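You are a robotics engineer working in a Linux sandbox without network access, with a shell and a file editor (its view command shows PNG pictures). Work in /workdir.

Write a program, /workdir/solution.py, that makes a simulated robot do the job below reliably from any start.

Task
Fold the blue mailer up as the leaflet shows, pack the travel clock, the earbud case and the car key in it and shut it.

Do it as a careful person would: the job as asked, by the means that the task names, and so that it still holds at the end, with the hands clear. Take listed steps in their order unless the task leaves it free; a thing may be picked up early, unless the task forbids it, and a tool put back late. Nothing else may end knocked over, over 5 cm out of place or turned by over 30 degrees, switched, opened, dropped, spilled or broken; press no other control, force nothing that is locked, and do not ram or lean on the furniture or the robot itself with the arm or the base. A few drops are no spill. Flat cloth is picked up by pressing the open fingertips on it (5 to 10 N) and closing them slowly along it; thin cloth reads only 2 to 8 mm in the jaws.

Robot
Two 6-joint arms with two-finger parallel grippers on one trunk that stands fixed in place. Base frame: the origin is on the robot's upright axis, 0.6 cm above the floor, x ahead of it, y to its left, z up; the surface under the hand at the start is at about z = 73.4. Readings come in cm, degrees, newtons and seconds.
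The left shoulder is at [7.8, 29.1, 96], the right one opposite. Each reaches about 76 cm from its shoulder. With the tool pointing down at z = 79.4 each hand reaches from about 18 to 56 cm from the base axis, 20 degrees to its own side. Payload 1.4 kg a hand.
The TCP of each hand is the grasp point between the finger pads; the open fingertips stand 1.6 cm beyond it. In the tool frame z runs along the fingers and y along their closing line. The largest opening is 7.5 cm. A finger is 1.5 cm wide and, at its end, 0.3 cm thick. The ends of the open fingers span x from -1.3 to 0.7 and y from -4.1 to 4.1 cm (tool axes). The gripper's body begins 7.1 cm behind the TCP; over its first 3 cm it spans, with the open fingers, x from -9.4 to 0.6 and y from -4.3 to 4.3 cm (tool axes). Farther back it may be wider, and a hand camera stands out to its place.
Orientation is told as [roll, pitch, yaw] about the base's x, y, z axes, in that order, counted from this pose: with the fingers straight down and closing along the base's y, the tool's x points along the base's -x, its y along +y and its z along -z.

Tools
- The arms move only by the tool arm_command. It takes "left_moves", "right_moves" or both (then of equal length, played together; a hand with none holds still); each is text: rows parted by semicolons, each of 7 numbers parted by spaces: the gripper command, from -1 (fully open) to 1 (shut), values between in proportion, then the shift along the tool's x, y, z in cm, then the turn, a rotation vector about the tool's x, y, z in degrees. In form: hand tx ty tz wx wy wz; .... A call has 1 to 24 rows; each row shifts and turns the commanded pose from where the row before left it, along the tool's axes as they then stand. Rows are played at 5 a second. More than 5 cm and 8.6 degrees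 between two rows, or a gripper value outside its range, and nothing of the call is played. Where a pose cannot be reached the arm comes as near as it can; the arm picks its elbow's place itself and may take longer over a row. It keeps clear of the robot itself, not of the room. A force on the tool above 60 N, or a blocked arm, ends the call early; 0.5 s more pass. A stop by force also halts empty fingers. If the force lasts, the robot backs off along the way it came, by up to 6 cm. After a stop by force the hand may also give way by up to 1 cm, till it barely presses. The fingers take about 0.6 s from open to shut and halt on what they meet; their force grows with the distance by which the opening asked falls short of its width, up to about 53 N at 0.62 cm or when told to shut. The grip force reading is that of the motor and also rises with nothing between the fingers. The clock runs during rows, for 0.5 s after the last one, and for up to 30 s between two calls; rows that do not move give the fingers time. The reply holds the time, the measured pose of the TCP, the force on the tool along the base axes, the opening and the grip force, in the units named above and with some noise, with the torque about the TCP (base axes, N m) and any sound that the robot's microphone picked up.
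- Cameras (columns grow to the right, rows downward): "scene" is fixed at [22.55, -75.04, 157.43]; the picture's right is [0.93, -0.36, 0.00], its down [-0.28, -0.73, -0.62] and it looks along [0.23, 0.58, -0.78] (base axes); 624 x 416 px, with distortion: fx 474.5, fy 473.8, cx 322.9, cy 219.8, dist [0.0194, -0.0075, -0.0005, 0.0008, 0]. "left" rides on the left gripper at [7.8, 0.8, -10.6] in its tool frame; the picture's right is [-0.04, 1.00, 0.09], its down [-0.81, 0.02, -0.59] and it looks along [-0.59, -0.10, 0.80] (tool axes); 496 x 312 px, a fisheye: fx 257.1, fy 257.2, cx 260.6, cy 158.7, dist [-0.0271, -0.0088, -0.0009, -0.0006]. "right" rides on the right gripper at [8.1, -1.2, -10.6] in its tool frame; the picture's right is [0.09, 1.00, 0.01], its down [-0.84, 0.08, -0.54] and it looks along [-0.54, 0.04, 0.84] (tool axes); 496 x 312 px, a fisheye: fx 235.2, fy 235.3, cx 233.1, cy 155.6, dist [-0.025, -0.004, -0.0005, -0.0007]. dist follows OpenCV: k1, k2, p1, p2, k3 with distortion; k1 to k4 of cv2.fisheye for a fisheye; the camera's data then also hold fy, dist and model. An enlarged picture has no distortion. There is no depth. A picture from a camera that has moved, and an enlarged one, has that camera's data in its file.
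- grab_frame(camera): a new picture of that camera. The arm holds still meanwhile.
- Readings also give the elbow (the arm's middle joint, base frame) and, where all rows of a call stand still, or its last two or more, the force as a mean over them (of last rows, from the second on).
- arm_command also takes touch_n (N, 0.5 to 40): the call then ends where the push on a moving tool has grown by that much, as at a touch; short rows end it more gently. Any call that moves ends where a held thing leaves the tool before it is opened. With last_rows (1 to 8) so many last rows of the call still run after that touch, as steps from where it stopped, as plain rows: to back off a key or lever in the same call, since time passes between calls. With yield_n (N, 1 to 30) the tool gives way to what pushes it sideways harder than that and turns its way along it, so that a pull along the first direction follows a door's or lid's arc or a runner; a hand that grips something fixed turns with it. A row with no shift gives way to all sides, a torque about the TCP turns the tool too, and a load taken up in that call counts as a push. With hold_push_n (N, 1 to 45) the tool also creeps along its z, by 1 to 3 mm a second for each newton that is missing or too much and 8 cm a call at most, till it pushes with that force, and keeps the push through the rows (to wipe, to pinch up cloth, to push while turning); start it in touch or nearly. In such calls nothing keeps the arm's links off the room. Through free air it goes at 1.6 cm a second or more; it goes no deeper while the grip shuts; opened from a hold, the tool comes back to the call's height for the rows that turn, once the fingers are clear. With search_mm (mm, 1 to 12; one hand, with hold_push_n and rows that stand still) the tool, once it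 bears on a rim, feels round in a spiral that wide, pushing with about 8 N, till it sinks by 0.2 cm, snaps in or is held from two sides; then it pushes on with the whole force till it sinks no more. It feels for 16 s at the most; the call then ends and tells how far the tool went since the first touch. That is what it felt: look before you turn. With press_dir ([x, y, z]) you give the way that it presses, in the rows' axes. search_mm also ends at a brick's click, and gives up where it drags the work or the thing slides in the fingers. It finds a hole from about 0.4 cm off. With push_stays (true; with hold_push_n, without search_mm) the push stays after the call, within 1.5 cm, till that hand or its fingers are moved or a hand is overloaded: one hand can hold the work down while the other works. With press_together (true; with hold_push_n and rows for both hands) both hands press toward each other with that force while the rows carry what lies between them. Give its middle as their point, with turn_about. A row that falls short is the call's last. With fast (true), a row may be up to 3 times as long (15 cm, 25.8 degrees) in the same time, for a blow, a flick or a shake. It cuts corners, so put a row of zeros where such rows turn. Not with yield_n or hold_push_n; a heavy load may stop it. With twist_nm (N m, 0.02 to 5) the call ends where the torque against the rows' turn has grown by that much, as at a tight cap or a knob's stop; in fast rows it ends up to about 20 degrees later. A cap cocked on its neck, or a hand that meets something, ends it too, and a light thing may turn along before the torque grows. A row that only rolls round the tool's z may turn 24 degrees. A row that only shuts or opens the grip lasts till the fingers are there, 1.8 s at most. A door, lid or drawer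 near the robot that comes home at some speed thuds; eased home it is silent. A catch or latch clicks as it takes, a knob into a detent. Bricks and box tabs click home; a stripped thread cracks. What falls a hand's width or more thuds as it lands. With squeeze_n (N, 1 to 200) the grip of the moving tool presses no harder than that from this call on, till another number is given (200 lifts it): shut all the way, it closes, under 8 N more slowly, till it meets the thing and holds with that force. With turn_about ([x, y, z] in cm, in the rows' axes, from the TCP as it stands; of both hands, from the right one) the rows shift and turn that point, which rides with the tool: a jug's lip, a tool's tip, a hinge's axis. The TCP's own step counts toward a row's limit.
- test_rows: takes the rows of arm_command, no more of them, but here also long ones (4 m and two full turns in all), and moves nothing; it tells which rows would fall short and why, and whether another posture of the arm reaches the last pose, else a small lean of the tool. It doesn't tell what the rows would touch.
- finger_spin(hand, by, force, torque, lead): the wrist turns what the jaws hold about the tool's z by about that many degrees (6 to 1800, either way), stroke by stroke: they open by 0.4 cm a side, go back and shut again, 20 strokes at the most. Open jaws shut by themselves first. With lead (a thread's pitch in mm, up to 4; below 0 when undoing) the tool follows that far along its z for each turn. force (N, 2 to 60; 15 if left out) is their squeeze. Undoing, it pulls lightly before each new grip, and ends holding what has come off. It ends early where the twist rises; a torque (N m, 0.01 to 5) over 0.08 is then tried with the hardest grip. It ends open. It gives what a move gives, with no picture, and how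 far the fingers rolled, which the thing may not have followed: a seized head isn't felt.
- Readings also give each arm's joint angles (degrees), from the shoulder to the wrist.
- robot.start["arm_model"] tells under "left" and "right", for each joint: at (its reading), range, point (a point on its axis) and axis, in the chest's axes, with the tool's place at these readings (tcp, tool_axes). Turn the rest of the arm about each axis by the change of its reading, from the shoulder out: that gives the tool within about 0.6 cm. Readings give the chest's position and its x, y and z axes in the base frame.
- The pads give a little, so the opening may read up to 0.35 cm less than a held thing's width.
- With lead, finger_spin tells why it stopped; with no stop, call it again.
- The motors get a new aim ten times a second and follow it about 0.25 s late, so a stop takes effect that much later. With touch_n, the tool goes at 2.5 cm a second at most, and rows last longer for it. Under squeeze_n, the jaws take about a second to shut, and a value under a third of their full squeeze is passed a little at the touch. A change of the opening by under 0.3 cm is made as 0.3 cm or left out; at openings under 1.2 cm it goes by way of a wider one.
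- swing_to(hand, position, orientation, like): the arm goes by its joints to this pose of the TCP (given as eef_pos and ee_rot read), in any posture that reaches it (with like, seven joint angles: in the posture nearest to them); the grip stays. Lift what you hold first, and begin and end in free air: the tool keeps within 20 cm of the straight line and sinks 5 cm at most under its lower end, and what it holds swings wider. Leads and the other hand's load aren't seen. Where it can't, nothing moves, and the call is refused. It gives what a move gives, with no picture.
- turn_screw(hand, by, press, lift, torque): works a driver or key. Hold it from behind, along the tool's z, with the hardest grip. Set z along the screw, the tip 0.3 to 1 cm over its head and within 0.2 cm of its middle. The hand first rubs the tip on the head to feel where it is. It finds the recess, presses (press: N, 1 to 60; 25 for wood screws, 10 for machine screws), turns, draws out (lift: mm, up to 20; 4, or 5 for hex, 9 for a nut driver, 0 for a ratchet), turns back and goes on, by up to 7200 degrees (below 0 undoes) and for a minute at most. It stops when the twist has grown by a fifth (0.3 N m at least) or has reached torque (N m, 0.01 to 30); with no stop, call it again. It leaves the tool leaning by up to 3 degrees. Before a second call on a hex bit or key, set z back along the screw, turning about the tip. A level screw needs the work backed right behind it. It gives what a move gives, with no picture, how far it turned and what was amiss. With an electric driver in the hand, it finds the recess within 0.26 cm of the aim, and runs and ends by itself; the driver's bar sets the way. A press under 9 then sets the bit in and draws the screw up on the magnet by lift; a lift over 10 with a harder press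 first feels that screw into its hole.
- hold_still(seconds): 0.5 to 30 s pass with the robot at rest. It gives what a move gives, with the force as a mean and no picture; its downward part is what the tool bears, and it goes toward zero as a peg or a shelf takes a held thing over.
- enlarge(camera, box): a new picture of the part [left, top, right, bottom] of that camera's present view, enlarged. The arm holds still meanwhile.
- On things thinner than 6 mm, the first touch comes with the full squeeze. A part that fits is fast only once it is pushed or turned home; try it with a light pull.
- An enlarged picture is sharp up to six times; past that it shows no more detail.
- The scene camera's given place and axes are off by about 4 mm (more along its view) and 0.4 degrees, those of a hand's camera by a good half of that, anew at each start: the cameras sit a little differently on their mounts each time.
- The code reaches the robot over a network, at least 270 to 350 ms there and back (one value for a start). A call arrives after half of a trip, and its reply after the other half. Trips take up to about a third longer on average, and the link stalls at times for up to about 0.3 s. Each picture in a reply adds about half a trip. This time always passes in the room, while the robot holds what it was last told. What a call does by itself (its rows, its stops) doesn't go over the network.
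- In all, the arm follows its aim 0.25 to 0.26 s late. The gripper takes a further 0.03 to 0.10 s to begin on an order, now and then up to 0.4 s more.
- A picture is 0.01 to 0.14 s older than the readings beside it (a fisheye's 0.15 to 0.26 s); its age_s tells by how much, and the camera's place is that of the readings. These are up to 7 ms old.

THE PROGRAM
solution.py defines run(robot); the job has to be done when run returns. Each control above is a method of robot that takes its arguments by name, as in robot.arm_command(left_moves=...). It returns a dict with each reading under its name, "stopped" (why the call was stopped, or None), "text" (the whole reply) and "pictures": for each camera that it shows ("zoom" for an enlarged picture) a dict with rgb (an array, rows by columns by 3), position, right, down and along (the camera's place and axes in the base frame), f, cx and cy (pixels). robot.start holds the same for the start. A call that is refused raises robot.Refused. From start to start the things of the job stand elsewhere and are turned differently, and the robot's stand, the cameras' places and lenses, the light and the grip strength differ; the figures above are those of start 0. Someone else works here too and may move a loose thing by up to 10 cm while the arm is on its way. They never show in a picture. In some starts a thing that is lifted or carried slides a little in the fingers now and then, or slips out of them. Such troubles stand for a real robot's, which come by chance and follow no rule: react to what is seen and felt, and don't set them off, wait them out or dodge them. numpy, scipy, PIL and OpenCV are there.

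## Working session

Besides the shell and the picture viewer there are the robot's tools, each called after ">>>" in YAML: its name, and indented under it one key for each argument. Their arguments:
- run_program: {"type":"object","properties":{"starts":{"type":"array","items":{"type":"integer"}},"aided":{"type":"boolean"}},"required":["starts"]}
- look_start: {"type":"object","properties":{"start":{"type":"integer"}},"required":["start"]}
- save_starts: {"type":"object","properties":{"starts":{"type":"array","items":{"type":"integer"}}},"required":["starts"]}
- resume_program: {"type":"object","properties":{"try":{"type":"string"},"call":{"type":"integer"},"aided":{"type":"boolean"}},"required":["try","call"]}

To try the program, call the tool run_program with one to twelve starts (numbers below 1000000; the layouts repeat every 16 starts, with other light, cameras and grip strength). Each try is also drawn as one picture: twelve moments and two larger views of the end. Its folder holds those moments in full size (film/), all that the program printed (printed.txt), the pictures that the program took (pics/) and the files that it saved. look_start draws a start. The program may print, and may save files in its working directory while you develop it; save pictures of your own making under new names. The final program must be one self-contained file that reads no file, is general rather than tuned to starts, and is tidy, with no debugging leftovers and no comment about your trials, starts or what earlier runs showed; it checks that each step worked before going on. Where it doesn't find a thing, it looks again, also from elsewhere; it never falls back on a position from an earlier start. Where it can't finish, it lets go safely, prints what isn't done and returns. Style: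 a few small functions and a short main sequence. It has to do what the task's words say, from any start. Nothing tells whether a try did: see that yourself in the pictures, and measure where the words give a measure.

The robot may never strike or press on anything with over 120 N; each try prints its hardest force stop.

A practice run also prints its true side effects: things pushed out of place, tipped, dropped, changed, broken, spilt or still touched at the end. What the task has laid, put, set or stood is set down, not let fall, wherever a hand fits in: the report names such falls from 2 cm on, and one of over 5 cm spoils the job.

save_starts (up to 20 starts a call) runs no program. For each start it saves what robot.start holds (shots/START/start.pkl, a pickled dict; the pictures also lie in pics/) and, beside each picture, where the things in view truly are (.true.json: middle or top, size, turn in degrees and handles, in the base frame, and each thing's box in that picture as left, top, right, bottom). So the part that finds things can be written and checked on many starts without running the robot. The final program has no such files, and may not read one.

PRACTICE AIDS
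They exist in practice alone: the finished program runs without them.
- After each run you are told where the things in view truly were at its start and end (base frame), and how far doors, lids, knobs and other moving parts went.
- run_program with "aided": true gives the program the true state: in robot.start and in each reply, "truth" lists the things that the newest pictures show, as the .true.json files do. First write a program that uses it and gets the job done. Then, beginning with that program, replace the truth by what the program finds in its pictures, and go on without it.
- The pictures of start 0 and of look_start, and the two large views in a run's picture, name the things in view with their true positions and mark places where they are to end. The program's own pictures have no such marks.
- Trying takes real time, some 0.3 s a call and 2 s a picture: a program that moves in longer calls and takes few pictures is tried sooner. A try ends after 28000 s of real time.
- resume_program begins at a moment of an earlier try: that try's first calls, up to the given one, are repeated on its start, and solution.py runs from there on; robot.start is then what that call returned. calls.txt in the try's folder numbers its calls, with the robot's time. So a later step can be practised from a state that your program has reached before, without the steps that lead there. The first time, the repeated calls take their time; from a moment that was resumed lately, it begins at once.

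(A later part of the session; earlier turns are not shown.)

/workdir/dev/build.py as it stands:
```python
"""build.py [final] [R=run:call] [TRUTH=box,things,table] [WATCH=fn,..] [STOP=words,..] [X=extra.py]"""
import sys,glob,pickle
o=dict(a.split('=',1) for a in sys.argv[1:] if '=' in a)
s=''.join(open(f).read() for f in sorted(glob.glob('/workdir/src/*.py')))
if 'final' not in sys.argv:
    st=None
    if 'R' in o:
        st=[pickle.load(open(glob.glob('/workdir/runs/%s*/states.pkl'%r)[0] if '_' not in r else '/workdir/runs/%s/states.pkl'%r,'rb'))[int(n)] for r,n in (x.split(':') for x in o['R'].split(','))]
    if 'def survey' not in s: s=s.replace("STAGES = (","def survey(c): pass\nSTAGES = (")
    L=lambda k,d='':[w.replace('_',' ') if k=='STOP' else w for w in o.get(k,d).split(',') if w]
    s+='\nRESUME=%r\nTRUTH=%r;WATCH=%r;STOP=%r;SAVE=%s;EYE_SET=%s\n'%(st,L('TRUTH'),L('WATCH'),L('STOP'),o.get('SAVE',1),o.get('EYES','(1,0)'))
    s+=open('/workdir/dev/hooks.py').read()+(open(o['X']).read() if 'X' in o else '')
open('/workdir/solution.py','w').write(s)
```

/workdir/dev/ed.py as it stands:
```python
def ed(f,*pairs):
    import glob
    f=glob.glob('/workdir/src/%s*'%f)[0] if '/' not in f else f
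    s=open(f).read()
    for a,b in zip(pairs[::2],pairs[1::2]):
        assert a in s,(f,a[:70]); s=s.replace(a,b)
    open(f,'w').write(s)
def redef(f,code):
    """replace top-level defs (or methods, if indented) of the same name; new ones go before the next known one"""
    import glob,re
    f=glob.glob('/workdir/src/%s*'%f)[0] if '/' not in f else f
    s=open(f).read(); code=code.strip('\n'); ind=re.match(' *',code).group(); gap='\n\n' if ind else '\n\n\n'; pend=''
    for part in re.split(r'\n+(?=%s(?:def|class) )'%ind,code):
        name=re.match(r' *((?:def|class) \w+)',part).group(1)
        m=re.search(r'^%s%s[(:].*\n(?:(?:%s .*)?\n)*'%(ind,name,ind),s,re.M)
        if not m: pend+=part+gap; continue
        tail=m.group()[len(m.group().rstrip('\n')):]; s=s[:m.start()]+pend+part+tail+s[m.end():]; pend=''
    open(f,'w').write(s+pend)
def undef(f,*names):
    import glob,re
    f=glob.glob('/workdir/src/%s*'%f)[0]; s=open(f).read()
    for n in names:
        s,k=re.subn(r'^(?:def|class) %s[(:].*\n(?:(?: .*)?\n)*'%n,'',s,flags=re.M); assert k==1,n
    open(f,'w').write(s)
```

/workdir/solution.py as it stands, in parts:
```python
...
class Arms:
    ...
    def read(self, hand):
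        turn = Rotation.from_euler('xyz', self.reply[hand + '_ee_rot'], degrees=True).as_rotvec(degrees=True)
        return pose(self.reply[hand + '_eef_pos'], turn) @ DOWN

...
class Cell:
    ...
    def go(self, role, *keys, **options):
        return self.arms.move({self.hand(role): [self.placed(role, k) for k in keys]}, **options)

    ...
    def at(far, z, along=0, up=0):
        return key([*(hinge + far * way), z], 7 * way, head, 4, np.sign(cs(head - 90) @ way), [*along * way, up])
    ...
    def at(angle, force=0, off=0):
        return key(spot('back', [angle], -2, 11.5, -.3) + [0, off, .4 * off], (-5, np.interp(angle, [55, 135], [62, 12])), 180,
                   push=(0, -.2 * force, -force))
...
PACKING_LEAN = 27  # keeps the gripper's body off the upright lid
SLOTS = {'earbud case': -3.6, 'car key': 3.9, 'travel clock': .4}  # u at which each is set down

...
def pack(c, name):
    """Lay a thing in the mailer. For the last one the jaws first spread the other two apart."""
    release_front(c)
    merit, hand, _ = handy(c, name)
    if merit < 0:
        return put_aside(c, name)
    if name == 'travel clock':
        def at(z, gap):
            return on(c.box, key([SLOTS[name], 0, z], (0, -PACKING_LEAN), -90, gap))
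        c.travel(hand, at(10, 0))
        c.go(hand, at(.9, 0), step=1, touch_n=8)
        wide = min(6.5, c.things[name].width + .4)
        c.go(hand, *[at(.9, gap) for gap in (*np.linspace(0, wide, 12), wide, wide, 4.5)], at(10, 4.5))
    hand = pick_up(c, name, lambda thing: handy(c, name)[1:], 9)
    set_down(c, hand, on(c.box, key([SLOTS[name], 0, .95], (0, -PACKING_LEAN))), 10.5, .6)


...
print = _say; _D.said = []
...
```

```bash
cd /workdir/dev; cat ../src/7_fold.py
```

```text
# ---------------------------------------------------------------- laying the blank ready

LAID, SIDEWAYS, HALF_TURNED, FACING = (39, -1, 1), (38.5, -1, 7), (43, -1, -45), (39.5, 0, -90)  # stations of the mailer: x, y, yaw
# Inner corners of the outline in which a fingertip can push: u, v and the range of the ways that it can push.
NOOKS = [(15.5, 6.3, 180, 270), (15.5, -6.3, 90, 180), (11.2, 12.6, 140, 260), (8.8, 23.6, 180, 255), (0, -11.7, 45, 90)]


def pushes():
    """Pushes on the flat blank, in complex numbers: the nook, and the blank's turn and shift along the push."""
    middle, gyration, rows = 6.3j, 15.5, []
    for (u, v, first, last), share, side, length in product(NOOKS, np.linspace(0, 1, 7), (1, -1), (2, 4, 7, 11, 16)):
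        nook, way = complex(side * u, v), cs(first + share * (last - first)) @ [side, 1j]
        centre = middle + 1j * way * gyration ** 2 / ((np.conj(nook - middle) * way).imag + 1e-6)
        turns = np.exp(1j * np.linspace(0, length, 6) / abs(nook - centre) * np.sign((np.conj(nook - centre) * way).imag))
        rows.append((nook, turns, centre * (1 - turns)))
    return map(np.array, zip(*rows))


def flat(T):
    return complex(*T[:2, 0]), complex(*T[:2, 3])


def at_station(c, station, far=2.5, angle=7):
    return (distance(c.box, c.station(*station)) < [far, angle]).all()


def best_pushes(c):
    """(nook, the fingertip's track, the blank's pose after it) for the pushes that, with one more, get nearest to the station."""
    nooks, turns, shifts = pushes()
    (turn, shift), (goal_turn, goal_shift), rim = flat(c.box), flat(c.station(*LAID)), OUTLINE[::12, :2] @ [1, 1j]
    limit = max(62.5 + c.ahead, (turn * rim + shift).real.max())

    def outcome(turn, shift):
        tips, turn, shift = shift + turn * (turns * nooks[:, None] + shifts), turn * turns, shift + turn * shifts
        trouble = np.maximum(0, (turn[..., None] * rim + shift[..., None]).real.max((1, 2)) - limit) * 2
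        trouble += 99 * ((np.hypot(tips.real - 6, np.abs(tips.imag) - 30) > 60) | (tips.real < 24) | (on_table(c, tips) < 3)).any(1)
        trouble += 9 * np.maximum(0, 6 - on_table(c, shift + 6.3j * turn)[:, -1])
        off = np.abs(shift - goal_shift + 6.3j * (turn - goal_turn))[:, -1], 16 * np.angle(turn[:, -1] / goal_turn)
        return turn[:, -1], shift[:, -1], tips, trouble, np.hypot(*off)
    next_turns, next_shifts, tips, trouble, miss = outcome(turn, shift)
    after = [np.add(*outcome(t, s)[3:]).min() if bad < 99 else 0 for t, s, bad in zip(next_turns, next_shifts, trouble)]
    for i in np.argsort(trouble + .5 * miss + np.minimum(miss, np.add(after, 1)) + c.random.normal(0, .3, len(miss)))[:60]:
        yield nooks[i], tips[i], pose([next_shifts[i].real, next_shifts[i].imag, c.level], [0, 0, np.angle(next_turns[i], deg=True)])


def shove(c):
    """Push the flat blank toward its station with a fingertip that slides on the table."""
    for nook, tips, box in best_pushes(c):
        entry, *track = [np.array([p.real, p.imag]) for p in (tips[0] + 2.2 * flat(c.box)[0] * clearest_way(nook), *tips)]
        ways = unit(np.gradient(track, axis=0))
        path = [(entry, 5, (0, 0, 0)), (entry, 1, (0, 0, 0)), (entry, -.15, (0, 0, -3))] + [(p, -.15, (*3 * w, -3)) for p, w in zip(track, ways)]
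        options = []
        for hand, lean, head in product(HANDS, (0, -12, 15), range(0, 360, 30)):
            keys = [key([*p, c.level + z], lean * unit([6, 30 * SIDE[hand]] - entry), head, push=push) for p, z, push in path]
            if (ease := c.ease(hand, *keys[::2])) > 0 and (dig := abs(digging(hand, keys[5].pose, ways[2]))) < .8:
                options.append((min(3, ease) - abs(lean) / 25 - 6 * max(.3, dig) + c.random.normal(0, .3), hand, keys))
        if options:
            _, hand, keys = max(options, key=lambda option: option[0])
            c.stand_by(HANDS[hand == 'left'], 'far')
            c.travel(hand, keys[0])
            c.go(hand, *keys[1:3], step=1.5, wait=2)
            c.go(hand, *keys[3:], step=1.2, wait=1)
            c.box, c.angles = box, dict.fromkeys(HINGES, 0.)
            return c.let_go(hand)
    raise Stuck('no hand gets at the blank')


def clearest_way(nook):
    ways = np.exp(1j * np.radians(np.arange(0, 360, 10)))
    points = np.c_[(nook + 2.2 * ways).real, (nook + 2.2 * ways).imag]
    return ways[np.min([outside(p.corners, points) for p in PANELS.values()], 0).argmax()]


# ---------------------------------------------------------------- ways to handle the card

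def pin(c, role, point, lean, force, what='card'):
    """Hold the card down with a fingertip."""
    if c.held[c.hand(role)]:
        c.let_go(role)
    c.travel(role, key([*point, 7], lean, 180))
    c.go(role, *[key([*point, z], lean, 180) for z in (2, 1, .5)],
         *[key([*point, .15], lean, 180, push=(0, 0, -f)) for f in np.linspace(0, force, 4)], wait=1)
    c.held[c.hand(role)] = what


def unpin(c, role, point, lean, height=8):
    c.go(role, *[key([*point, z], lean, 180) for z in (0, .2, .8, height)])
    c.held[c.hand(role)] = None


def prise(c, role, hinge, out, length, head, push, lift=5):
    """Bend a flat panel up: a fingertip presses on its cut edge and takes it along by friction."""
    way = cs(out)

    def at(far, z, along=0, up=0):
        return key([*(hinge + far * way), z], 7 * way, head, 4, np.sign(cs(head - 90) @ way), [*along * way, up])
    c.travel(role, at(length + .5, 6))
    c.go(role, at(length + .5, 1), wait=1)
    c.go(role, *[at(length + .5, -.15, 0, -7)] * 2, *[at(length, -.15, *-f) for f in np.linspace((6, 7), (push, 5), 5)], step=.5, wait=1)
    c.go(role, *[at(*(length * cs(a) - [0, .15]), *(lift * min(1, a / 20) * cs(a + 90) - push * cs(a)))
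                 for a in 65 * np.linspace(0, 1, 20) ** 2], wait=1)
    c.go(role, at(*(length + 2.5) * cs(45)), at(length + 2, 9))


def grip(hinge, out, head, slant, angle, far=3, gap=0, rise=None):
    """The jaws round a panel that stands up by this angle, that far from its hinge; rise is the tool's own angle."""
    way, tilt = cs(out), 90 - (angle if rise is None else rise)
    T = pose(np.add(hinge, far * np.r_[cs(angle)[0] * way, cs(angle)[1]]), [-tilt * way[1], tilt * way[0], 0])
    return on(T, key([0, 0, 0], slant * cs(head), head, gap))


def pinch(c, role, name, handle, angle, least_rise=33):
    rise = max(least_rise, angle)
    c.travel(role, grip(*handle, angle + 6, 9.5, 3.5, rise + 6))
    c.go(role, *[grip(*handle, angle + up, far, gap, rise) for up, far, gap in ((0, 7.5, 3.5), (1, 5, 2.7), (3, 3, 1.7), (3, 3, 0))],
         step=1.3, wait=3, squeeze_n=200)
    c.check_grip(role, name)


def carry(c, role, k, station):
    """Slide the mailer to a station, or as far toward it as the hand can go."""
    by = change(c.box, c.station(*station))
    boxes = [changed(c.box, s * by) for s in np.linspace(0, 1, 9)]
    while len(boxes) > 1 and c.ease(role, k, box=boxes[-1]) < -.5:
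        boxes.pop()
    c.go(c.hand(role), *[c.placed(role, shifted(k, 0, 0, .25), box) for box in boxes], step=2, turn=5, wait=1)
    c.box = boxes[-1]
    c.check_grip(role, c.held[c.hand(role)])


# ---------------------------------------------------------------- the front and the back wall

FRONT_HANDLE, FRONT_HOLD = ((-2, -5.9, 0), -90, 180, 12), ((-4.8, -5.9, 0), -90, 180, 35)
BASE_PIN = (-2, -3.5), (-8, -42)


def flap_handle(back):
    return (-1, *([5.9, 0] + 17.77 * cs(back))), 90, 180, 6


def prise_front(c):
    pin(c, 'l', (-3, -.3), (-5, 30), 32)
    prise(c, 'r', np.array([-3, -5.9]), -90, 6.29, 180, 15)
    unpin(c, 'l', (-3, -.3), (-5, 30))
    c.expect({'front': 28})


def prise_flap(c):
    pin(c, 'r', (-1.5, 18.5), (-6, -33), 32)
    prise(c, 'l', np.array([-1.5, 23.67]), 90, 5.76, 180, 13)
    unpin(c, 'r', (-1.5, 18.5), (-6, -33))
    c.expect({'flap': 28})


def raise_back(c):
    """Pull the back wall up by the lid's flap. The base stays pinned, as the lid's weight would now tip it over."""
    start = max(0, c.angle('back') + .65 * c.angle('lid'))
    pinch(c, 'l', 'flap', flap_handle(start), sum(map(c.angle, ('back', 'lid', 'flap'))))
    if c.held[c.hand('r')] != 'base':
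        carry(c, 'l', grip(*flap_handle(start), 33 + .47 * start), SIDEWAYS)
        c.expect({'flap': 32})
        c.look()
        pin(c, 'r', *BASE_PIN, 16, 'base')
    c.go('l', *[grip(*flap_handle(b), 33 + .47 * b)._replace(push=[0, *(1.3 * cs(b + 90) + np.interp(b, [30, 90], [5, 2]) * cs(b))])
                for b in np.linspace(start, 130, 23)], step=2, wait=1)
    c.go('l', *[shifted(grip(*flap_handle(b), 50 + .3 * b), 0, 0, .5) for b in np.linspace(120, 62, 8)],
         *[grip(*flap_handle(62), 70, far, gap) for far, gap in ((3, 1.5), (3, 3), (3, 4), (9, 4))])
    c.held[c.hand('l')] = None
    c.expect({'back': 55, 'lid': -2, 'flap': 3})


def crease_back(c):
    """Bend the back wall nearly flat onto the base, so that it springs back to upright."""
    def at(angle, force=0, off=0):
        return key(spot('back', [angle], -2, 11.5, -.3) + [0, off, .4 * off], (-5, np.interp(angle, [55, 135], [62, 12])), 180,
                   push=(0, -.2 * force, -force))
    start = min(75, c.angle('back'))
    c.travel('l', at(start - 15, off=3))
    if c.held[c.hand('r')] != 'base':
        pin(c, 'r', *BASE_PIN, 16, 'base')
    c.go('l', *[at(a) for a in np.linspace(start - 15, 132, 12)])
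    c.go('l', *[at(*step) for step in ((143, 6), (150, 16), (157, 22), (164, 27))], step=.3, wait=2)
    c.go('l', *[at(a) for a in np.linspace(145, 65, 12)], at(65, off=8))
    unpin(c, 'r', *BASE_PIN, 1.4)
    c.go('r', *[key([*BASE_PIN[0], z], (-8, 0), 180) for z in (1.4, 1.4, 1.4, 8)])  # a slanting fingertip could hook the card
    c.expect({'back': 88, 'lid': -12, 'back ear+': -40, 'back ear-': -40})


def raise_front(c):
    """Crease the front wall, and begin to turn the mailer by it toward the robot."""
    pinch(c, 'r', 'front wall', FRONT_HANDLE, c.angle('front'))
    c.go('r', *[shifted(grip(*FRONT_HANDLE, a), 0, 0, .3) for a in (*np.linspace(max(33, c.angle('front')), 105, 12), 105, 90, 75, 60)])
    carry(c, 'r', grip(*FRONT_HANDLE, 57), HALF_TURNED)
    c.let_go('r')
    c.expect({'front': 54})


def face_robot(c):
    """Bring the mailer before the robot by its front wall, with the hand and grip that get it farthest."""
    release_front(c)
    angle, by = c.angle('front'), change(c.box, c.station(*FACING))

    def merit(option):
        role, handle = option
        eases = [c.ease(role, grip(*handle, angle + 6, 9.5), grip(*handle, angle))]
        eases += [c.ease(role, grip(*handle, max(angle, 80)), box=changed(c.box, s * by)) for s in np.linspace(0, 1, 7)]
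        return np.minimum.accumulate(np.clip(eases, -.5, 1)).sum()
    role, handle = max(((role, ((-s * u, -5.9, 0), -90, 90 + 90 * s, slant)) for role, s, (u, slant) in
                        product('lr', (1, -1), ((2, 12), (4, 22), (4.8, 34), (0, 0)))), key=merit)
    pinch(c, role, 'front wall', handle, angle)
    c.go(role, *[grip(*handle, a) for a in np.linspace(angle, max(angle, 80), 5)])
    carry(c, role, grip(*handle, max(angle, 80)), FACING)
    c.go(role, *[grip(*handle, a) for a in np.linspace(max(angle, 80), max(angle, 62), 4)])
    c.let_go(role)


# ---------------------------------------------------------------- the ears and the side walls

# The tool's lean (u, v) and heading at an ear's angle.
EAR_POSTURES = {'back': [(-37, 60, -3, -70), (0, 60, 1, -75), (45, 50, -10, -90), (90, 38, -35, -105), (130, 25, -45, -95)],
                'front': [(0, 15, -28, -160), (45, 30, -20, -130), (90, 30, -15, -135), (120, 30, 0, -165), (150, 35, 3, -170)]}


def release_front(c):
    """End the hold on the front wall. While no side wall keeps it up, it is eased down first."""
    for hand in HANDS:
        if c.held[hand] == 'mailer':
            if max(c.angle('outer+'), c.angle('outer-')) < 80:
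                c.go(hand, *[on(about(apply(c.box, [0, -5.9, 0]), a * c.box[:3, 0]), c.grasp) for a in np.linspace(0, 32, 5)])
                c.expect({'front': 52})
            c.let_go(hand)
            c.look()


def hold_front(c, force=4):
    """The left hand holds the front wall upright, and by it the mailer."""
    hand = c.hand('l')
    if c.held[hand] != 'mailer' or c.arms.gap(hand) < .1:
        release_front(c)
        pinch(c, 'l', 'front wall', FRONT_HOLD, c.angle('front'), 60)
        c.go('l', *[grip(*FRONT_HOLD, a)._replace(push=(0, 0, -4)) for a in np.linspace(max(60, c.angle('front')), 90, 5)], wait=1)
        c.expect({'front': 89})
        if not at_station(c, FACING, 1.3, 3):
            carry(c, 'l', grip(*FRONT_HOLD, 90), FACING)
        c.held[hand], c.grasp = 'mailer', c.placed('l', grip(*FRONT_HOLD, 90))
        c.go(hand, c.grasp._replace(push=(0, 0, -min(force, 10))), wait=1)
        c.look()
    c.go(hand, c.grasp._replace(push=(0, 0, -force)))


def fold_ear(c, wall):
    """Sweep an ear round with the fingertips, so far that it springs back to a right angle."""
    name, postures, way = wall + ' ear+', np.array(EAR_POSTURES[wall]), 1 if wall == 'back' else -1

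    def at(angle, off=0, away=0):
        *lean, head = [np.interp(angle, postures[:, 0], column) for column in postures.T[1:]]
        v, u = off * cs(max(angle, 0))
        return key(spot(name, [np.clip(c.angle(wall), 80, 88), angle], 13.9, 8.9 * way, -.5) + [u + away, v * way, .6 * away], lean, head)
    hold_front(c)
    start = np.clip(c.angle(name), -50, 70)
    c.travel('r', at(start, 2.5, 6))
    c.go('r', at(start, 2.5), wait=1)
    c.go('r', *[at(a) for a in np.linspace(start, 169 + 3 * way, 17)], wait=2)
    c.go('r', *[at(a) for a in np.linspace(150, 80, 5)], at(80, 0, 8))
    c.expect({name: 89})


def side_handle(outer):
    return np.insert([9.83, 0] + 6.99 * cs(outer), 1, -1.5), 0, -90, 15


def prise_side(c):
    hold_front(c, 20)
    prise(c, 'r', np.array([16.82, -1.5]), 0, 6.14, -90, 12, 3)
    hold_front(c)
    c.expect({'outer+': 4, 'inner+': 14})


def raise_side(c):
    hold_front(c)
    outer, rise = c.angle('outer+'), sum(map(c.angle, ('outer+', 'top+', 'inner+')))
    pinch(c, 'r', 'side flap', side_handle(outer), rise)
    c.go('r', *[grip(*side_handle(o), e) for o, e in np.linspace((outer, max(33, rise)), (85, 85), 9)], wait=1)
    c.go('r', *[grip(*side_handle(o), 80) for o in (65, 45)], *[grip(*side_handle(45), 80, far, 4) for far in (3, 3, 9)])
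    c.held[c.hand('r')] = None
    c.expect({'outer+': 34, 'inner+': 27})


def nudge_back(c):
    """Set the back wall upright by a push on the lid's wing."""
    def at(angle, away=0):
        return key(spot('back', [angle], 12.3, 19.3, -.4) + [away, 0, 0], (45, -8), -90)
    hold_front(c)
    start = c.angle('back') + c.angle('lid') / 2 - 13
    c.travel('r', at(start, 5))
    c.go('r', *[at(a) for a in (start, *np.linspace(start, 92, 6), 92, 80)], at(80, 5))
    c.expect({'back': 89})


def roll_side(c):
    """Push the side flap up and over the ears, and gather it between the jaws, low down so that its tabs do not jam."""
    def on_inner(outer, top, inner, far, lean, gap=None, off=0):
        point = spot('inner+', [outer, top, inner], 16.82 + far, -1.5, -.25 - off)
        return key(point, (lean, -28), -90, 10.05 - point[0] if gap is None else gap, 1)

    def on_outer(outer, lean, gap, off=0):
        return key(spot('outer+', [outer], 14.3, -1.5, -.25 - off), (lean, -28), -90, gap, -1)
    outer, inner = c.angle('outer+'), c.angle('top+') + c.angle('inner+')
    if inner < 65:
        c.travel('r', shifted(on_inner(outer, 0, inner, 3, 55, 0, 2), 3, 0, 3))
        c.go('r', on_inner(outer, 0, inner, 3, 55, 0, 2),
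             *[on_inner(outer + (90 - outer) * s, 0, inner, 3 - .8 * s, 55 - 35 * s, 4.5 * s * s) for s in np.linspace(0, 1, 7)])
        c.go('r', *[on_inner(90, 78 * s, inner + (57 - inner) * min(1, 2 * s), 2.2 + 2.2 * s, 20 - 26 * s, 4.5) for s in np.linspace(0, 1, 10)])
    else:
        c.travel('r', shifted(on_outer(outer, 58, 7.5, 1), 6, 0, 4))
        c.go('r', on_outer(outer, 58, 7.5, 1), *[on_outer(a, 58, 7) for a in np.linspace(outer, 90, 7)], on_outer(90, 30, 5))
    c.go('r', on_inner(90, 78, 57, 4.4, -6))
    c.go('r', *[key([u, -.5, z], (lean, -28), -90, 10.05 - u, 1) for u, z, lean in np.linspace((6.1, 1.4, -4), (9, 1.7, 0), 10)], step=.4, wait=1)


def lock_side(c):
    """Roll the side wall over and press its tabs home with the palm, while the jaws just keep them over their slots."""
    def astride(z, gap):
        return key([9.5, -.5, z], (0, -28), -90, gap)

    def palm(z, gap, force=0):
        return key([9.5, 3, z], (0, -47), -90, gap, push=(0, 0, -force))

    def clicked():
        return c.arms.heard.count('click') > 1
    if c.angle('outer-') < 80:
        nudge_back(c)
        c.look()
    hold_front(c, 5)
    hand, c.arms.heard = c.hand('r'), ''
    roll_side(c)
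    c.expect({'outer+': 47, 'top+': 40, 'inner+': 70})
    c.go('r', *[astride(1.7, 1.7)] * 3, palm(3.1, 1.7), step=1)
    for slack in (.11, .07, .17):
        if not clicked():
            c.go('r', palm(2.8, 1.7), palm(2.8, 0), wait=3, squeeze_n=200)
            c.check_grip('r', 'side wall', .4, 1.15)
            gap = min(.87, c.arms.gap(hand)) + slack
            c.go('r', *[palm(2.8, 1.6)] * 3, palm(2.8, gap), wait=4)
            for z, force in ((1.6, 1), (1.3, 5), (1.2, 10), (1.1, 15)):
                if not clicked() and np.linalg.norm(c.arms.reply[hand + '_ft_force']) < 37:
                    c.go('r', palm(z, gap, force), step=.3, wait=1)
            c.go('r', palm(2.8, gap))
    c.go('r', *[palm(3, 3)] * 3, palm(5, 3), shifted(astride(9, 3), 0, -1, 0))
    c.held[hand] = None
    c.count['tabs', c.mirrored] += 1 + clicked()
    c.expect({'outer+': 90, 'top+': 80, 'inner+': 100, 'front ear+': 90, 'back ear+': 90})
```

```bash
cd /workdir/dev; cat ../src/1_arm.py; cat x_g.py
```

```text
# ---------------------------------------------------------------- the arm's model

HANDS = ('left', 'right')
SIDE = {'left': 1, 'right': -1}
DOWN = np.diag([-1., 1, -1, 1])
TIP = np.array([-.3, 0, 1.6])
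LOWEST, HIGHEST = np.array([[-148, -88, 22, -88, 2, -118], [173, 118, 175, 88, 178, 118]])
STIFFNESS = np.array([206, 226, 257, 11, 11, 8.4])  # of the joints, N m per radian
# The left arm at the joint angles REST: axes, points on them, the links' masses and their centres, the tool.
REST = np.array([0, 0, 90, 90, 90, 0])
AXES = np.array([[0., 0, -1], [0, 1, 0], [0, 1, 0], [0, 1, 0], [1, 0, 0], [0, 0, 1]])
PIVOTS = np.array([[6, 30, 96], [8, 30, 96], [8, 30, 122.4], [32.5, 30, 128.4], [32.5, 30, 121], [32.5, 30, 121]])
MASSES = np.array([0, 1.4, 1, .45, .4, .6])
CENTRES = np.array([[6, 30, 96], [8, 30, 109], [20, 30, 127], [35, 30, 122], [32.5, 30, 118], [32, 30, 113]])
TOOL = pose([28.11, 30, 104.37]) @ DOWN
# Balls that fill the arm: (link, x, y, z, radius) at REST, and (finger, x, y, z, radius) in the tool's frame.
ARM_BALLS = np.array([(4, 32.5, 30, 121, 3.8), (3, 39.3, 30, 121, 4), (3, 32.5, 30, 128.4, 4.2)]
                     + [(2, x, 30, 128.4, 3.6) for x in (27, 22, 17, 12)])
TOOL_BALLS = np.array([(f, x, f * y, z, r) for f in (-1, 1) for x, y, z, r in
                       [(-.3, 0, 1, .6), (-1.2, .3, -.5, 1.3), (-2, .7, -2.8, 2), (-2, 1.3, -5.3, 2.2), (-6.5, 1.3, -5.5, 2.4)]]
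                      + [(0, x, y, -7.7, 2.6) for x in (-1.5, -7.4) for y in (-2.3, 2.3)]
                      + [(0, -4.4, 0, -11, 3.2), (0, 3, 0, -12, 1), (0, 8.4, 0, -11.7, 2.2)])
RADII = np.r_[TOOL_BALLS[:, 4], ARM_BALLS[:, 4]]


def joints(hand, T):
    """The joint angles that give this pose of the tool."""
    if hand == 'right':
        T = MIRROR_Y @ T @ MIRROR_Y
    x, y, z, place = T[:3].T
    wrist = place - 16.63 * z - 4.39 * x - PIVOTS[0]
    swing = np.arctan2(wrist[1], wrist[0])
    out, side = np.array([np.cos(swing), np.sin(swing), 0]), np.array([-np.sin(swing), np.cos(swing), 0])
    pitch = np.arctan2(z @ out, z[2]) % (2 * np.pi)
    fifth = out * np.cos(pitch) - [0, 0, np.sin(pitch)]
    far, up = wrist @ out - 2 - 7.4 * np.sin(pitch), wrist[2] - 7.4 * np.cos(pitch)
    cosine = (far ** 2 + up ** 2 - 26.4 ** 2 - 25.22 ** 2) / (2 * 26.4 * 25.22)
    bend = np.arccos(np.clip(cosine, -1, 1)) - max(cosine - 1, 0)
    shoulder = np.arctan2(far, up) - np.arctan2(25.22 * np.sin(bend), 26.4 + 25.22 * np.cos(bend))
    elbow = bend + np.arctan2(6, 24.5)
    return np.degrees([-swing, shoulder, elbow, pitch - shoulder - elbow, np.arccos(np.clip(-z @ side, -1, 1)),
                       np.arctan2(fifth @ y, fifth @ x)])


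def links(q):
    """How each link of the left arm has moved from REST."""
    moves = [np.eye(4)]
    for axis, pivot, angle in zip(AXES, PIVOTS, q - REST):
        moves.append(moves[-1] @ about(pivot, axis * angle))
    return np.array(moves[1:])


def carried(moves, points):
    return np.einsum('nij,nj->ni', moves[:, :3, :3], points) + moves[:, :3, 3]


def tool_pose(hand, q):
    T = links(q)[-1] @ TOOL
    return MIRROR_Y @ T @ MIRROR_Y if hand == 'right' else T


def true_pose(hand, read, error):
    """Where the tool truly is. error holds the joints' offsets, their sag under load and the shoulder's offset."""
    q = joints(hand, read)
    moves = links(q)
    pivots, beyond = carried(moves, PIVOTS), np.triu(MASSES)
    axes = carried(moves, PIVOTS + AXES) - pivots
    lever = beyond @ carried(moves, CENTRES) - beyond.sum(1)[:, None] * pivots
    load = .0981 * (lever[:, 0] * axes[:, 1] - lever[:, 1] * axes[:, 0])
    return pose(error[12:15]) @ about([30, 0, 80], error[15:18]) @ tool_pose(hand, q + error[:6] + error[6:12] * load) \
        @ inv(tool_pose(hand, q)) @ read


def pressing(hand, T, force):
    """The pose to command so that the soft joints press with this force when the fingertip is held at T."""
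    if not np.any(force):
        return T
    q = joints(hand, T)
    A = tool_pose(hand, q)
    levers = np.array([apply(tool_pose(hand, q + .1 * d), TIP) - apply(A, TIP) for d in np.eye(6)]) / np.radians(10)
    return tool_pose(hand, q + np.degrees(levers @ force / STIFFNESS)) @ inv(A) @ T


def digging(hand, T, way):
    """How much harder the fingertip bears on the table for each newton of friction as it slides this way."""
    along, down = [apply(pressing(hand, T, force), TIP)[2] - apply(T, TIP)[2] for force in ([*way, 0], [0, 0, 1])]
    return along / down


def margin(hand, T, offsets=0):
    q = joints(hand, T) - offsets
    return min((q - LOWEST).min(), (HIGHEST - q).min())


def eased(hand, T, need=3):
    """T, tilted about the fingertip as far as the joints' limits ask for."""
    for _ in range(16):
        now, tip = margin(hand, T), apply(T, TIP)
        if now >= need:
            break
        slope = np.array([margin(hand, about(tip, turn) @ T) - now for turn in np.eye(3) * .2]) / .2
        T = about(tip, unit(slope) * min(1.5, (need + .2 - now) / (np.linalg.norm(slope) + 1e-6))) @ T
    return T


def balls(hand, T, gap):
    arm = carried(links(joints(hand, T))[ARM_BALLS[:, 0].astype(int)], ARM_BALLS[:, 1:4]) * [1, SIDE[hand], 1]
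    return np.vstack([apply(T, TOOL_BALLS[:, 1:4] + TOOL_BALLS[:, :1] * [0, gap / 2, 0]), arm])


def room_to_chest(B):
    plate = np.linalg.norm(np.maximum(np.abs(B - [3, 0, 81.5]) - [14, 41, 3.5], 0), axis=1)
    shoulder = np.hypot(np.maximum(np.hypot(B[:, 0] - 6, np.abs(B[:, 1]) - 30) - 5.5, 0), np.maximum(B[:, 2] - 100, 0))
    return (np.minimum(plate, shoulder) - RADII).min()


def room_between(A, B):
    return (np.linalg.norm(A[:, None] - B, axis=2) - RADII - RADII[:, None]).min()


def between(hand, A, B, step, turn):
    """Poses on the way from A to B. Through a wide turn the tool goes round the way that the joints do."""
    by, (far, angle) = change(A, B), distance(A, B)
    count = max(1, int(np.ceil(max(far / step, angle / turn))))
    shares = np.arange(1, count + 1) / count
    if angle < 40:
        return [changed(A, s * by) for s in shares]
    first, last, way = joints(hand, A), joints(hand, B), [A]
    for s in np.linspace(0, 1, count * 4 // 3 + 1)[1:-1]:
        T = tool_pose(hand, first + s * (last - first))
        T[:3, 3] = A[:3, 3] + s * by[:3]
        way += between(hand, way[-1], T, step, turn)
    return way[1:] + between(hand, way[-1], B, step, turn)


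# ---------------------------------------------------------------- moving the arms

Key = namedtuple('Key', 'pose gap push', defaults=(0, (0, 0, 0)))


def key(point, lean=(0, 0), head=-90, gap=0, finger=0, push=(0, 0, 0)):
    """A pose by its fingertips' place (finger +-1: one finger's), the tool's lean and the way its camera stands out."""
    T = pose(point, [-lean[1], lean[0], 0]) @ pose(turn=[0, 0, head + 180]) @ DOWN
    return Key(T @ pose(-TIP - [0, finger * gap / 2, 0]), gap, push)


def on(T, k):
    return k._replace(pose=T @ k.pose)


def shifted(k, *by):
    return on(pose(by), k)


def opened(k, gap):
    return Key(k.pose, gap)


def drawn_back(k, by):
    return Key(k.pose @ pose([0, 0, -by]), k.gap)


class Arms:
    """Both arms, told and read in true poses of the base frame."""

    def __init__(self, robot):
        self.robot, self.reply, self.heard = robot, robot.start, ''
        self.aim = {h: Key(self.read(h), min(7.5, self.gap(h))) for h in HANDS}
        self.error = {'left': np.zeros(24), 'right': np.zeros(24), 'scene': np.zeros(6)}
        self.relax()

    def relax(self):
        """Add nothing to the commands for a load."""
        self.trim = {h: np.zeros(6) for h in HANDS}

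    def read(self, hand):
        turn = Rotation.from_euler('xyz', self.reply[hand + '_ee_rot'], degrees=True).as_rotvec(degrees=True)
        return pose(self.reply[hand + '_eef_pos'], turn) @ DOWN

    def pose(self, hand):
        return true_pose(hand, self.read(hand), self.error[hand])

    def gap(self, hand):
        return max(0., self.reply[hand + '_finger_gap'])

    def command(self, hand, k):
        T = k.pose
        for _ in range(3):
            T = T @ inv(true_pose(hand, T, self.error[hand])) @ k.pose
        return eased(hand, changed(pressing(hand, T, k.push), self.trim[hand]))

    def plan(self, hand, keys, step, turn):
        rows = [self.aim[hand]]
        for k in keys:
            way = between(hand, rows[-1].pose, self.command(hand, k), step, turn)
            rows += map(Key, [eased(hand, T) for T in way], np.linspace(rows[-1].gap, k.gap, len(way) + 1)[1:])
        if min(margin(hand, row.pose) for row in rows[1:]) < 0:
            raise Stuck('a pose is out of reach')
        return rows[1:]

    def move(self, paths, step=3, turn=8, wait=0, **options):
        """Lead each hand through its list of keys. Returns whether a touch that was asked for ended the move."""
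        plans = {h: self.plan(h, keys, step, turn) for h, keys in paths.items()}
        todo = [{h: rows[min(i, len(rows) - 1)] for h, rows in plans.items()} for i in range(max(map(len, plans.values())) + wait)]
        while todo:
            todo = self.play(todo, options)
            stopped = self.reply['stopped'] or ''
            if 'as was asked' in stopped:
                return True
            if 'out of reach' in self.reply['text'] or stopped and 'left the tool' not in stopped:
                raise Stuck(stopped or 'the arm fell short')
        return False

    def sync(self, hand):
        """In free air the tool rests at its commanded pose; bring the record of that pose in line with it."""
        off = change(self.aim[hand].pose, self.read(hand))
        share = 1 if (np.abs(off) > np.repeat([.5, 1.3], 3)).any() else .2
        self.aim[hand] = Key(changed(self.aim[hand].pose, share * off), self.aim[hand].gap)

    def play(self, todo, options):
        """Send as many rows as one call takes, and return those that are still to be played."""
        rows = [self.aim]
        for row in todo:
            last = rows[-1]
            count = int(max((distance(last[h].pose, k.pose) / [4.9, 8.5]).max() for h, k in row.items())) + 1
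            rows += [{h: Key(changed(last[h].pose, change(last[h].pose, k.pose) * (i + 1) / count), k.gap) for h, k in row.items()}
                     for i in range(count)]
        done = min(24, len(rows) - 1)
        moves = {h + '_moves': '; '.join(row_text(a[h], b[h]) for a, b in zip(rows[:done], rows[1:])) for h in todo[0]}
        try:
            self.reply = self.robot.arm_command(**moves, **options)
        except self.robot.Refused as why:
            raise Stuck('the robot refused a move (%s)' % why) from None
        self.heard += self.reply.get('heard') or ''
        if not self.reply['stopped'] and 'out of reach' not in self.reply['text']:
            self.aim = {**self.aim, **rows[done]}
            return rows[done + 1:]
        told = self.reply['text'].partition('stopped in row ')[2].split()
        if told and told[0].isdigit():
            done = min(done, int(told[0]))
        rest = [{**self.aim, **row} if self.reply['stopped'] else row for row in rows[done:]]  # a stop halts both arms
        self.aim = {**self.aim, **{h: Key(self.read(h), k.gap) for h, k in rest[0].items()}}
        return rest


def row_text(a, b):
    return ' '.join('%.4f' % v for v in (np.clip(1 - b.gap / 3.75, -1, 1), *numbers(inv(a.pose) @ b.pose)))



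def pk(c, tag, pic=False):
    _D.since = _D.n; c.overview()
    if pic: Picture(c.arms, c.hand('l')); Picture(c.arms, c.hand('r'))
    t = _true_state(); A = t['angles']; r = c.arms.reply; g = lambda n: A.get(c.hinge(n), np.nan); m = [-1 if c.mirrored else 1, 1, 1]
    e = spot('flap', [g('back'), g('lid'), g('flap')], 0, 29.43, 0)
    print('#%d' % _D.n, tag, 'box', numbers(inv(c.box) @ t['box'])[[0, 1, 2, 5]].round(1), t['tilt'], 'F%.0f B%.0f l%.0f f%.0f w%.0f %.0f edge %.1f %.1f' % (*map(g, ('front', 'back', 'lid', 'flap', 'wing+', 'wing-')), e[1], e[2]),
          *[x for h in (c.hand('r'), c.hand('l')) for x in ((m * apply(inv(t['box']) @ c.arms.pose(h), TIP)).round(1), np.round(r[h + '_ft_force']))], r[c.hand('r') + '_finger_gap'], 's2', (apply(inv(t['box'] @ fold('flap', dict(back=g('back'), lid=g('lid'), flap=g('flap')))) @ c.arms.pose(c.hand('r')), TIP + [0, m[0] * r[c.hand('r') + '_finger_gap'] / 2, 0]) - [0, 23.67, 0])[1:].round(1) if np.isfinite(e[1]) else '')
_follow = Cell.follow
def _df(c, role, *keys):
    for k in keys:
        _follow(c, role, k); pk(c, '%s%s' % (role, apply(k.pose, TIP)[1:].round(1)))
Cell.follow = _df
```

```bash
cd /workdir/runs; for s in 32 33 34 35 37 39 41 43 45 47; do echo "== $s"; grep -E "^(pack (travel|car|earbud)|make room|crease lids|shut lid)" 096_start$s/log.txt | cut -c1-170 | tail -7; done
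```

```text
== 32
pack car key   #582 (40.4 0.6 -92)  case[-3.7  0.2  1.1] y89 t0  key[3.6 0.  1. ] y90 t0
pack travel clock   #605 (40.4 0.6 -92)  case[-5.2  0.5  1.1] y84 t0  key[5.8 0.2 1. ] y96 t0 lock[0.6 0.4 1. ] y0 t0
make room by side wall   #617 (40.4 0.2 -92)  case[-5.3  0.6  1.1] y85 t0  key[4.6 0.2 1. ] y88 t0 lock[0.2 0.5 1. ] y178 t0
make room by side wall~   #629 (40.4 0.6 -92)  case[-4.1  0.6  1.1] y90 t0  key[5.  0.2 1. ] y90 t0 lock[0.6 0.5 1. ] y0 t0
crease lids flap   #705 (40.8 0.8 -90)  ERR [-0.1  0.3 -0.3]
shut lid   #715 (40.8 0.6 -90) flap=50 ERR w-=102(92)
shut lid   #774 (40.6 0.4 -89) flap=88 lid=91 ERR w-=102(92) ERR w+=79(92)
== 33
pack car key~   #564 (40.2 -0.6 -92)  case[-3.7 -0.6  1.3] y91 t0  key[3.9 0.2 1. ] y91 t0
pack travel clock~   #587 (40.2 -0.5 -91)  case[-5.5 -0.4  1.3] y87 t0  key[5.7 0.6 1. ] y95 t0 lock[0.4 0.5 1.1] y90 t0
make room by side wall~   #599 (40.2 -0.3 -92)  case[-4.  -0.2  1.3] y93 t0  key[5.8 0.6 1. ] y95 t0 lock[0.9 0.5 1.1] y93 t0
make room by side wall   #611 (40.2 -0.5 -92)  case[-4.6 -0.1  1.3] y91 t0  key[4.7 0.6 1. ] y91 t0 lock[0.3 0.6 1.1] y91 t0
crease lids flap~   #687 (41.0 -1.2 -93)  ERR [ 0.3 -0.4  1.6]
shut lid~   #697 (40.8 -0.8 -94) flap=51 ERR w-=100(92) ERR w+=100(92)
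shut lid~   #757 (40.8 -0.7 -94) flap=88 lid=91 ERR w-=100(92) ERR w+=100(92)
== 34
pack car key~   #593 (41.0 -0.5 -90)  case[-3.7  0.   1.1] y91 t0  key[4.1 0.7 1. ] y89 t0
pack travel clock~   #616 (41.0 -0.4 -90)  case[-4.9  0.4  1.1] y85 t0  key[5.6 0.9 1. ] y95 t0 lock[0.4 0.4 1. ] y90 t0
make room by side wall~   #628 (41.0 -0.2 -90)  case[-4.2  0.5  1.1] y89 t0  key[5.6 0.9 1. ] y95 t0 lock[0.4 0.4 1. ] y90 t0
make room by side wall   #640 (40.9 -0.8 -90) i+=102 t+=77 case[-4.6  0.6  1.1] y89 t0  key[4.5 1.2 1. ] y89 t0 lock[0.1 0.5 1. ] y89 t0
crease lids flap~   #717 (40.8 0.0 -93) 
shut lid~   #727 (40.8 0.0 -92) flap=50
shut lid~   #786 (40.4 0.2 -93) B=91 flap=88 lid=91 ERR w-=99(92)
== 35
pack travel clock   #613 (39.5 -0.2 -90)  case[-5.4  0.9  1.2] y84 t0  key[6.3 0.4 1. ] y92 t0 lock[0.4 0.2 1. ] y89 t0
make room by side wall   #625 (39.5 -0.7 -90)  case[-5.6  1.   1.2] y83 t0  key[4.5 0.7 1. ] y81 t0 lock[0.1 0.2 1. ] y88 t0
make room by side wall~   #637 (39.5 -0.3 -90)  case[-4.1  1.3  1.2] y90 t0  key[4.8 0.7 1. ] y86 t0 lock[0.5 0.2 1. ] y89 t0
crease lids flap   #711 (39.9 -0.1 -89) lid=2
crease lids flap   #725 (40.7 0.1 -88) lid=-2 ERR [-0.2  0.3  0.2]
shut lid   #735 (40.7 -0.1 -88) flap=50
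shut lid   #795 (40.5 -0.1 -87) flap=88 lid=91 ERR w+=83(93) ERR w-=84(92)
== 37
pack car key   #629 (39.7 0.3 -89)  case[-3.3  0.2  1.2] y90 t0  key[3.8 0.1 1. ] y89 t0
pack travel clock   #652 (39.7 0.5 -89)  case[-5.3  0.5  1.2] y83 t0  key[5.6 0.4 1. ] y99 t0 lock[0.3 0.5 1. ] y179 t0
make room by side wall   #664 (39.6 -0.0 -89)  case[-5.4  0.5  1.2] y84 t0  key[4.4 0.5 1. ] y89 t0 lock[-0.   0.6  1. ] y176 t0
make room by side wall~   #676 (39.7 0.5 -89)  case[-3.8  0.7  1.2] y91 t0  key[5.4 0.6 1. ] y89 t0 lock[1.1 0.9 1. ] y0 t0
crease lids flap   #752 (41.3 0.9 -88) 
shut lid   #762 (41.2 0.9 -89) flap=51 ERR w-=100(92)
shut lid   #821 (40.2 1.2 -84) flap=88 lid=92 ERR w-=100(92)
== 39
pack car key   #693 (40.1 0.1 -89)  case[-3.5  0.2  1.3] y90 t0  key[ 3.8 -0.3  1. ] y91 t0
pack travel clock   #716 (40.1 0.1 -89)  case[-5.7  0.5  1.3] y85 t0  key[ 6.  -0.1  1. ] y95 t0 lock[0.5 0.2 1.1] y89 t0
make room by side wall   #728 (40.1 -0.5 -89)  case[-5.8  0.5  1.3] y85 t0  key[4.5 0.  1. ] y87 t0 lock[-0.1  0.3  1.1] y87 t0
make room by side wall~   #740 (40.1 0.0 -89)  case[-4.1  0.9  1.3] y92 t0  key[5.7 0.2 1. ] y92 t0 lock[1.1 0.4 1.1] y92 t0
crease lids flap   #816 (41.9 0.4 -87)  ERR [ 0.3  0.1 -0.7] ERR w-=101(93)
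shut lid   #826 (41.8 0.5 -88) flap=51 i-=96 t-=83 ERR w-=100(93)
shut lid   #885 (41.3 0.7 -86) flap=88 lid=91 ERR w+=104(93)
== 41
pack car key   #589 (39.5 0.5 -90)  case[-3.6  0.   1.3] y90 t0  key[ 4.  -0.3  1. ] y91 t0
pack travel clock   #612 (39.7 0.5 -90)  case[-5.4  0.3  1.3] y85 t0  key[6.  0.1 1. ] y99 t0 lock[0.5 0.2 1.1] y90 t0
make room by side wall   #624 (39.7 0.2 -90)  case[-5.5  0.4  1.3] y84 t0  key[4.5 0.3 1. ] y93 t0 lock[0.1 0.1 1.1] y93 t0
make room by side wall~   #636 (39.7 0.5 -89)  case[-3.9  0.8  1.3] y94 t0  key[5.4 0.3 1. ] y95 t0 lock[1.  0.3 1.1] y94 t0
crease lids flap   #712 (40.2 0.9 -87)  ERR [ 0.   0.4 -0. ] ERR w-=106(93)
shut lid   #722 (40.3 0.7 -86) flap=50 ERR w-=106(93)
shut lid   #781 (40.3 0.7 -86) flap=88 lid=91 t-=87 ERR w-=104(93)
== 43
pack car key~   #603 (40.9 -0.4 -92)  case[-3.6  0.5  1.2] y91 t0  key[3.8 0.1 1. ] y89 t0
pack travel clock~   #626 (40.9 -0.3 -92)  case[-5.4  0.8  1.2] y83 t0  key[6.  0.6 1. ] y96 t0 lock[0.5 0.5 1. ] y89 t0
make room by side wall~   #638 (40.9 0.2 -92)  case[-4.2  1.1  1.2] y92 t0  key[6.  0.5 1. ] y96 t0 lock[0.8 0.4 1. ] y91 t0
make room by side wall   #650 (40.9 -0.3 -92)  case[-4.9  1.3  1.2] y86 t0  key[4.5 0.7 1. ] y86 t0 lock[0.  0.6 1. ] y86 t0
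crease lids flap~   #726 (41.5 -0.6 -95)  ERR w+=100(92)
shut lid~   #736 (41.7 -0.6 -95) flap=50 ERR w+=100(92)
shut lid~   #795 (41.8 -0.5 -95) flap=88 lid=91
== 45
pack car key   #599 (40.5 0.1 -91)  case[-3.6 -0.1  1.1] y87 t0  key[ 4.  -0.5  1. ] y90 t0
pack travel clock   #622 (40.5 0.1 -92)  case[-5.1  0.1  1.1] y84 t0  key[ 5.7 -0.3  1. ] y95 t0 lock[0.5 0.2 1. ] y89 t0
make room by side wall   #634 (40.4 -0.4 -92)  case[-5.2  0.1  1.1] y84 t0  key[ 4.5 -0.3  1. ] y90 t0 lock[0.3 0.3 1. ] y90 t0
make room by side wall~   #646 (40.5 0.1 -92)  case[-4.1  0.3  1.1] y91 t0  key[ 4.9 -0.4  1. ] y91 t0 lock[0.7 0.3 1. ] y91 t0
crease lids flap   #722 (41.2 0.4 -89)  ERR w-=103(93)
shut lid   #732 (41.3 0.2 -90) flap=51 ERR w-=101(93)
shut lid   #791 (40.4 0.0 -89) flap=88 lid=91 ERR w-=101(92)
== 47
pack car key   #705 (40.2 -0.3 -90)  case[-3.5 -0.1  1.2] y90 t0  key[3.9 0.5 1. ] y89 t0
pack travel clock   #728 (40.2 -0.1 -90)  case[-5.   0.   1.2] y86 t0  key[6.2 0.9 1. ] y97 t0 lock[0.9 0.  1.1] y1 t0
make room by side wall   #740 (40.2 -0.6 -90)  case[-5.   0.   1.2] y86 t0  key[4.3 1.1 1. ] y90 t0 lock[-0.1 -0.   1.1] y180 t0
make room by side wall~   #752 (40.2 -0.3 -90)  case[-4.   0.3  1.2] y93 t0  key[5.1 1.2 1. ] y92 t0 lock[0.8 0.1 1.1] y2 t0
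crease lids flap   #828 (42.0 -0.3 -89)  ERR [0.  0.4 0.7] ERR w-=105(92)
shut lid   #838 (42.1 -0.6 -89) flap=51 ERR w-=100(92)
shut lid   #897 (41.4 -0.9 -88) flap=88 lid=91 ERR w-=100(92)
```

```bash
cd /workdir/dev; python3 - <<'E'
from ed import *
ed('8_pack',"SLOTS = {'earbud case': -3.6, 'car key': 3.9, 'travel clock': .4}","SLOTS = {'travel clock': -3.4, 'earbud case': 3.8, 'car key': .4}",
"    if name == 'travel clock':\n        def at","    if name == 'car key':\n        def at",
'''        wide = min(6.5, c.things[name].width + .4)
        c.go(hand, *[at(.9, gap) for gap in (*np.linspace(0, wide, 12), wide, wide, 4.5)], at(10, 4.5))''',
'''        wide = np.clip(c.things[name].width, 3.5, 4.1) + .5
        c.go(hand, *[at(.9, gap) for gap in (*np.linspace(0, wide, 10), wide, wide, wide - 1)], at(10, wide - 1))''')
E
python3 build.py && python3 -c "import ast;ast.parse(open('/workdir/solution.py').read());print('ok')"
```

```text
ok
```

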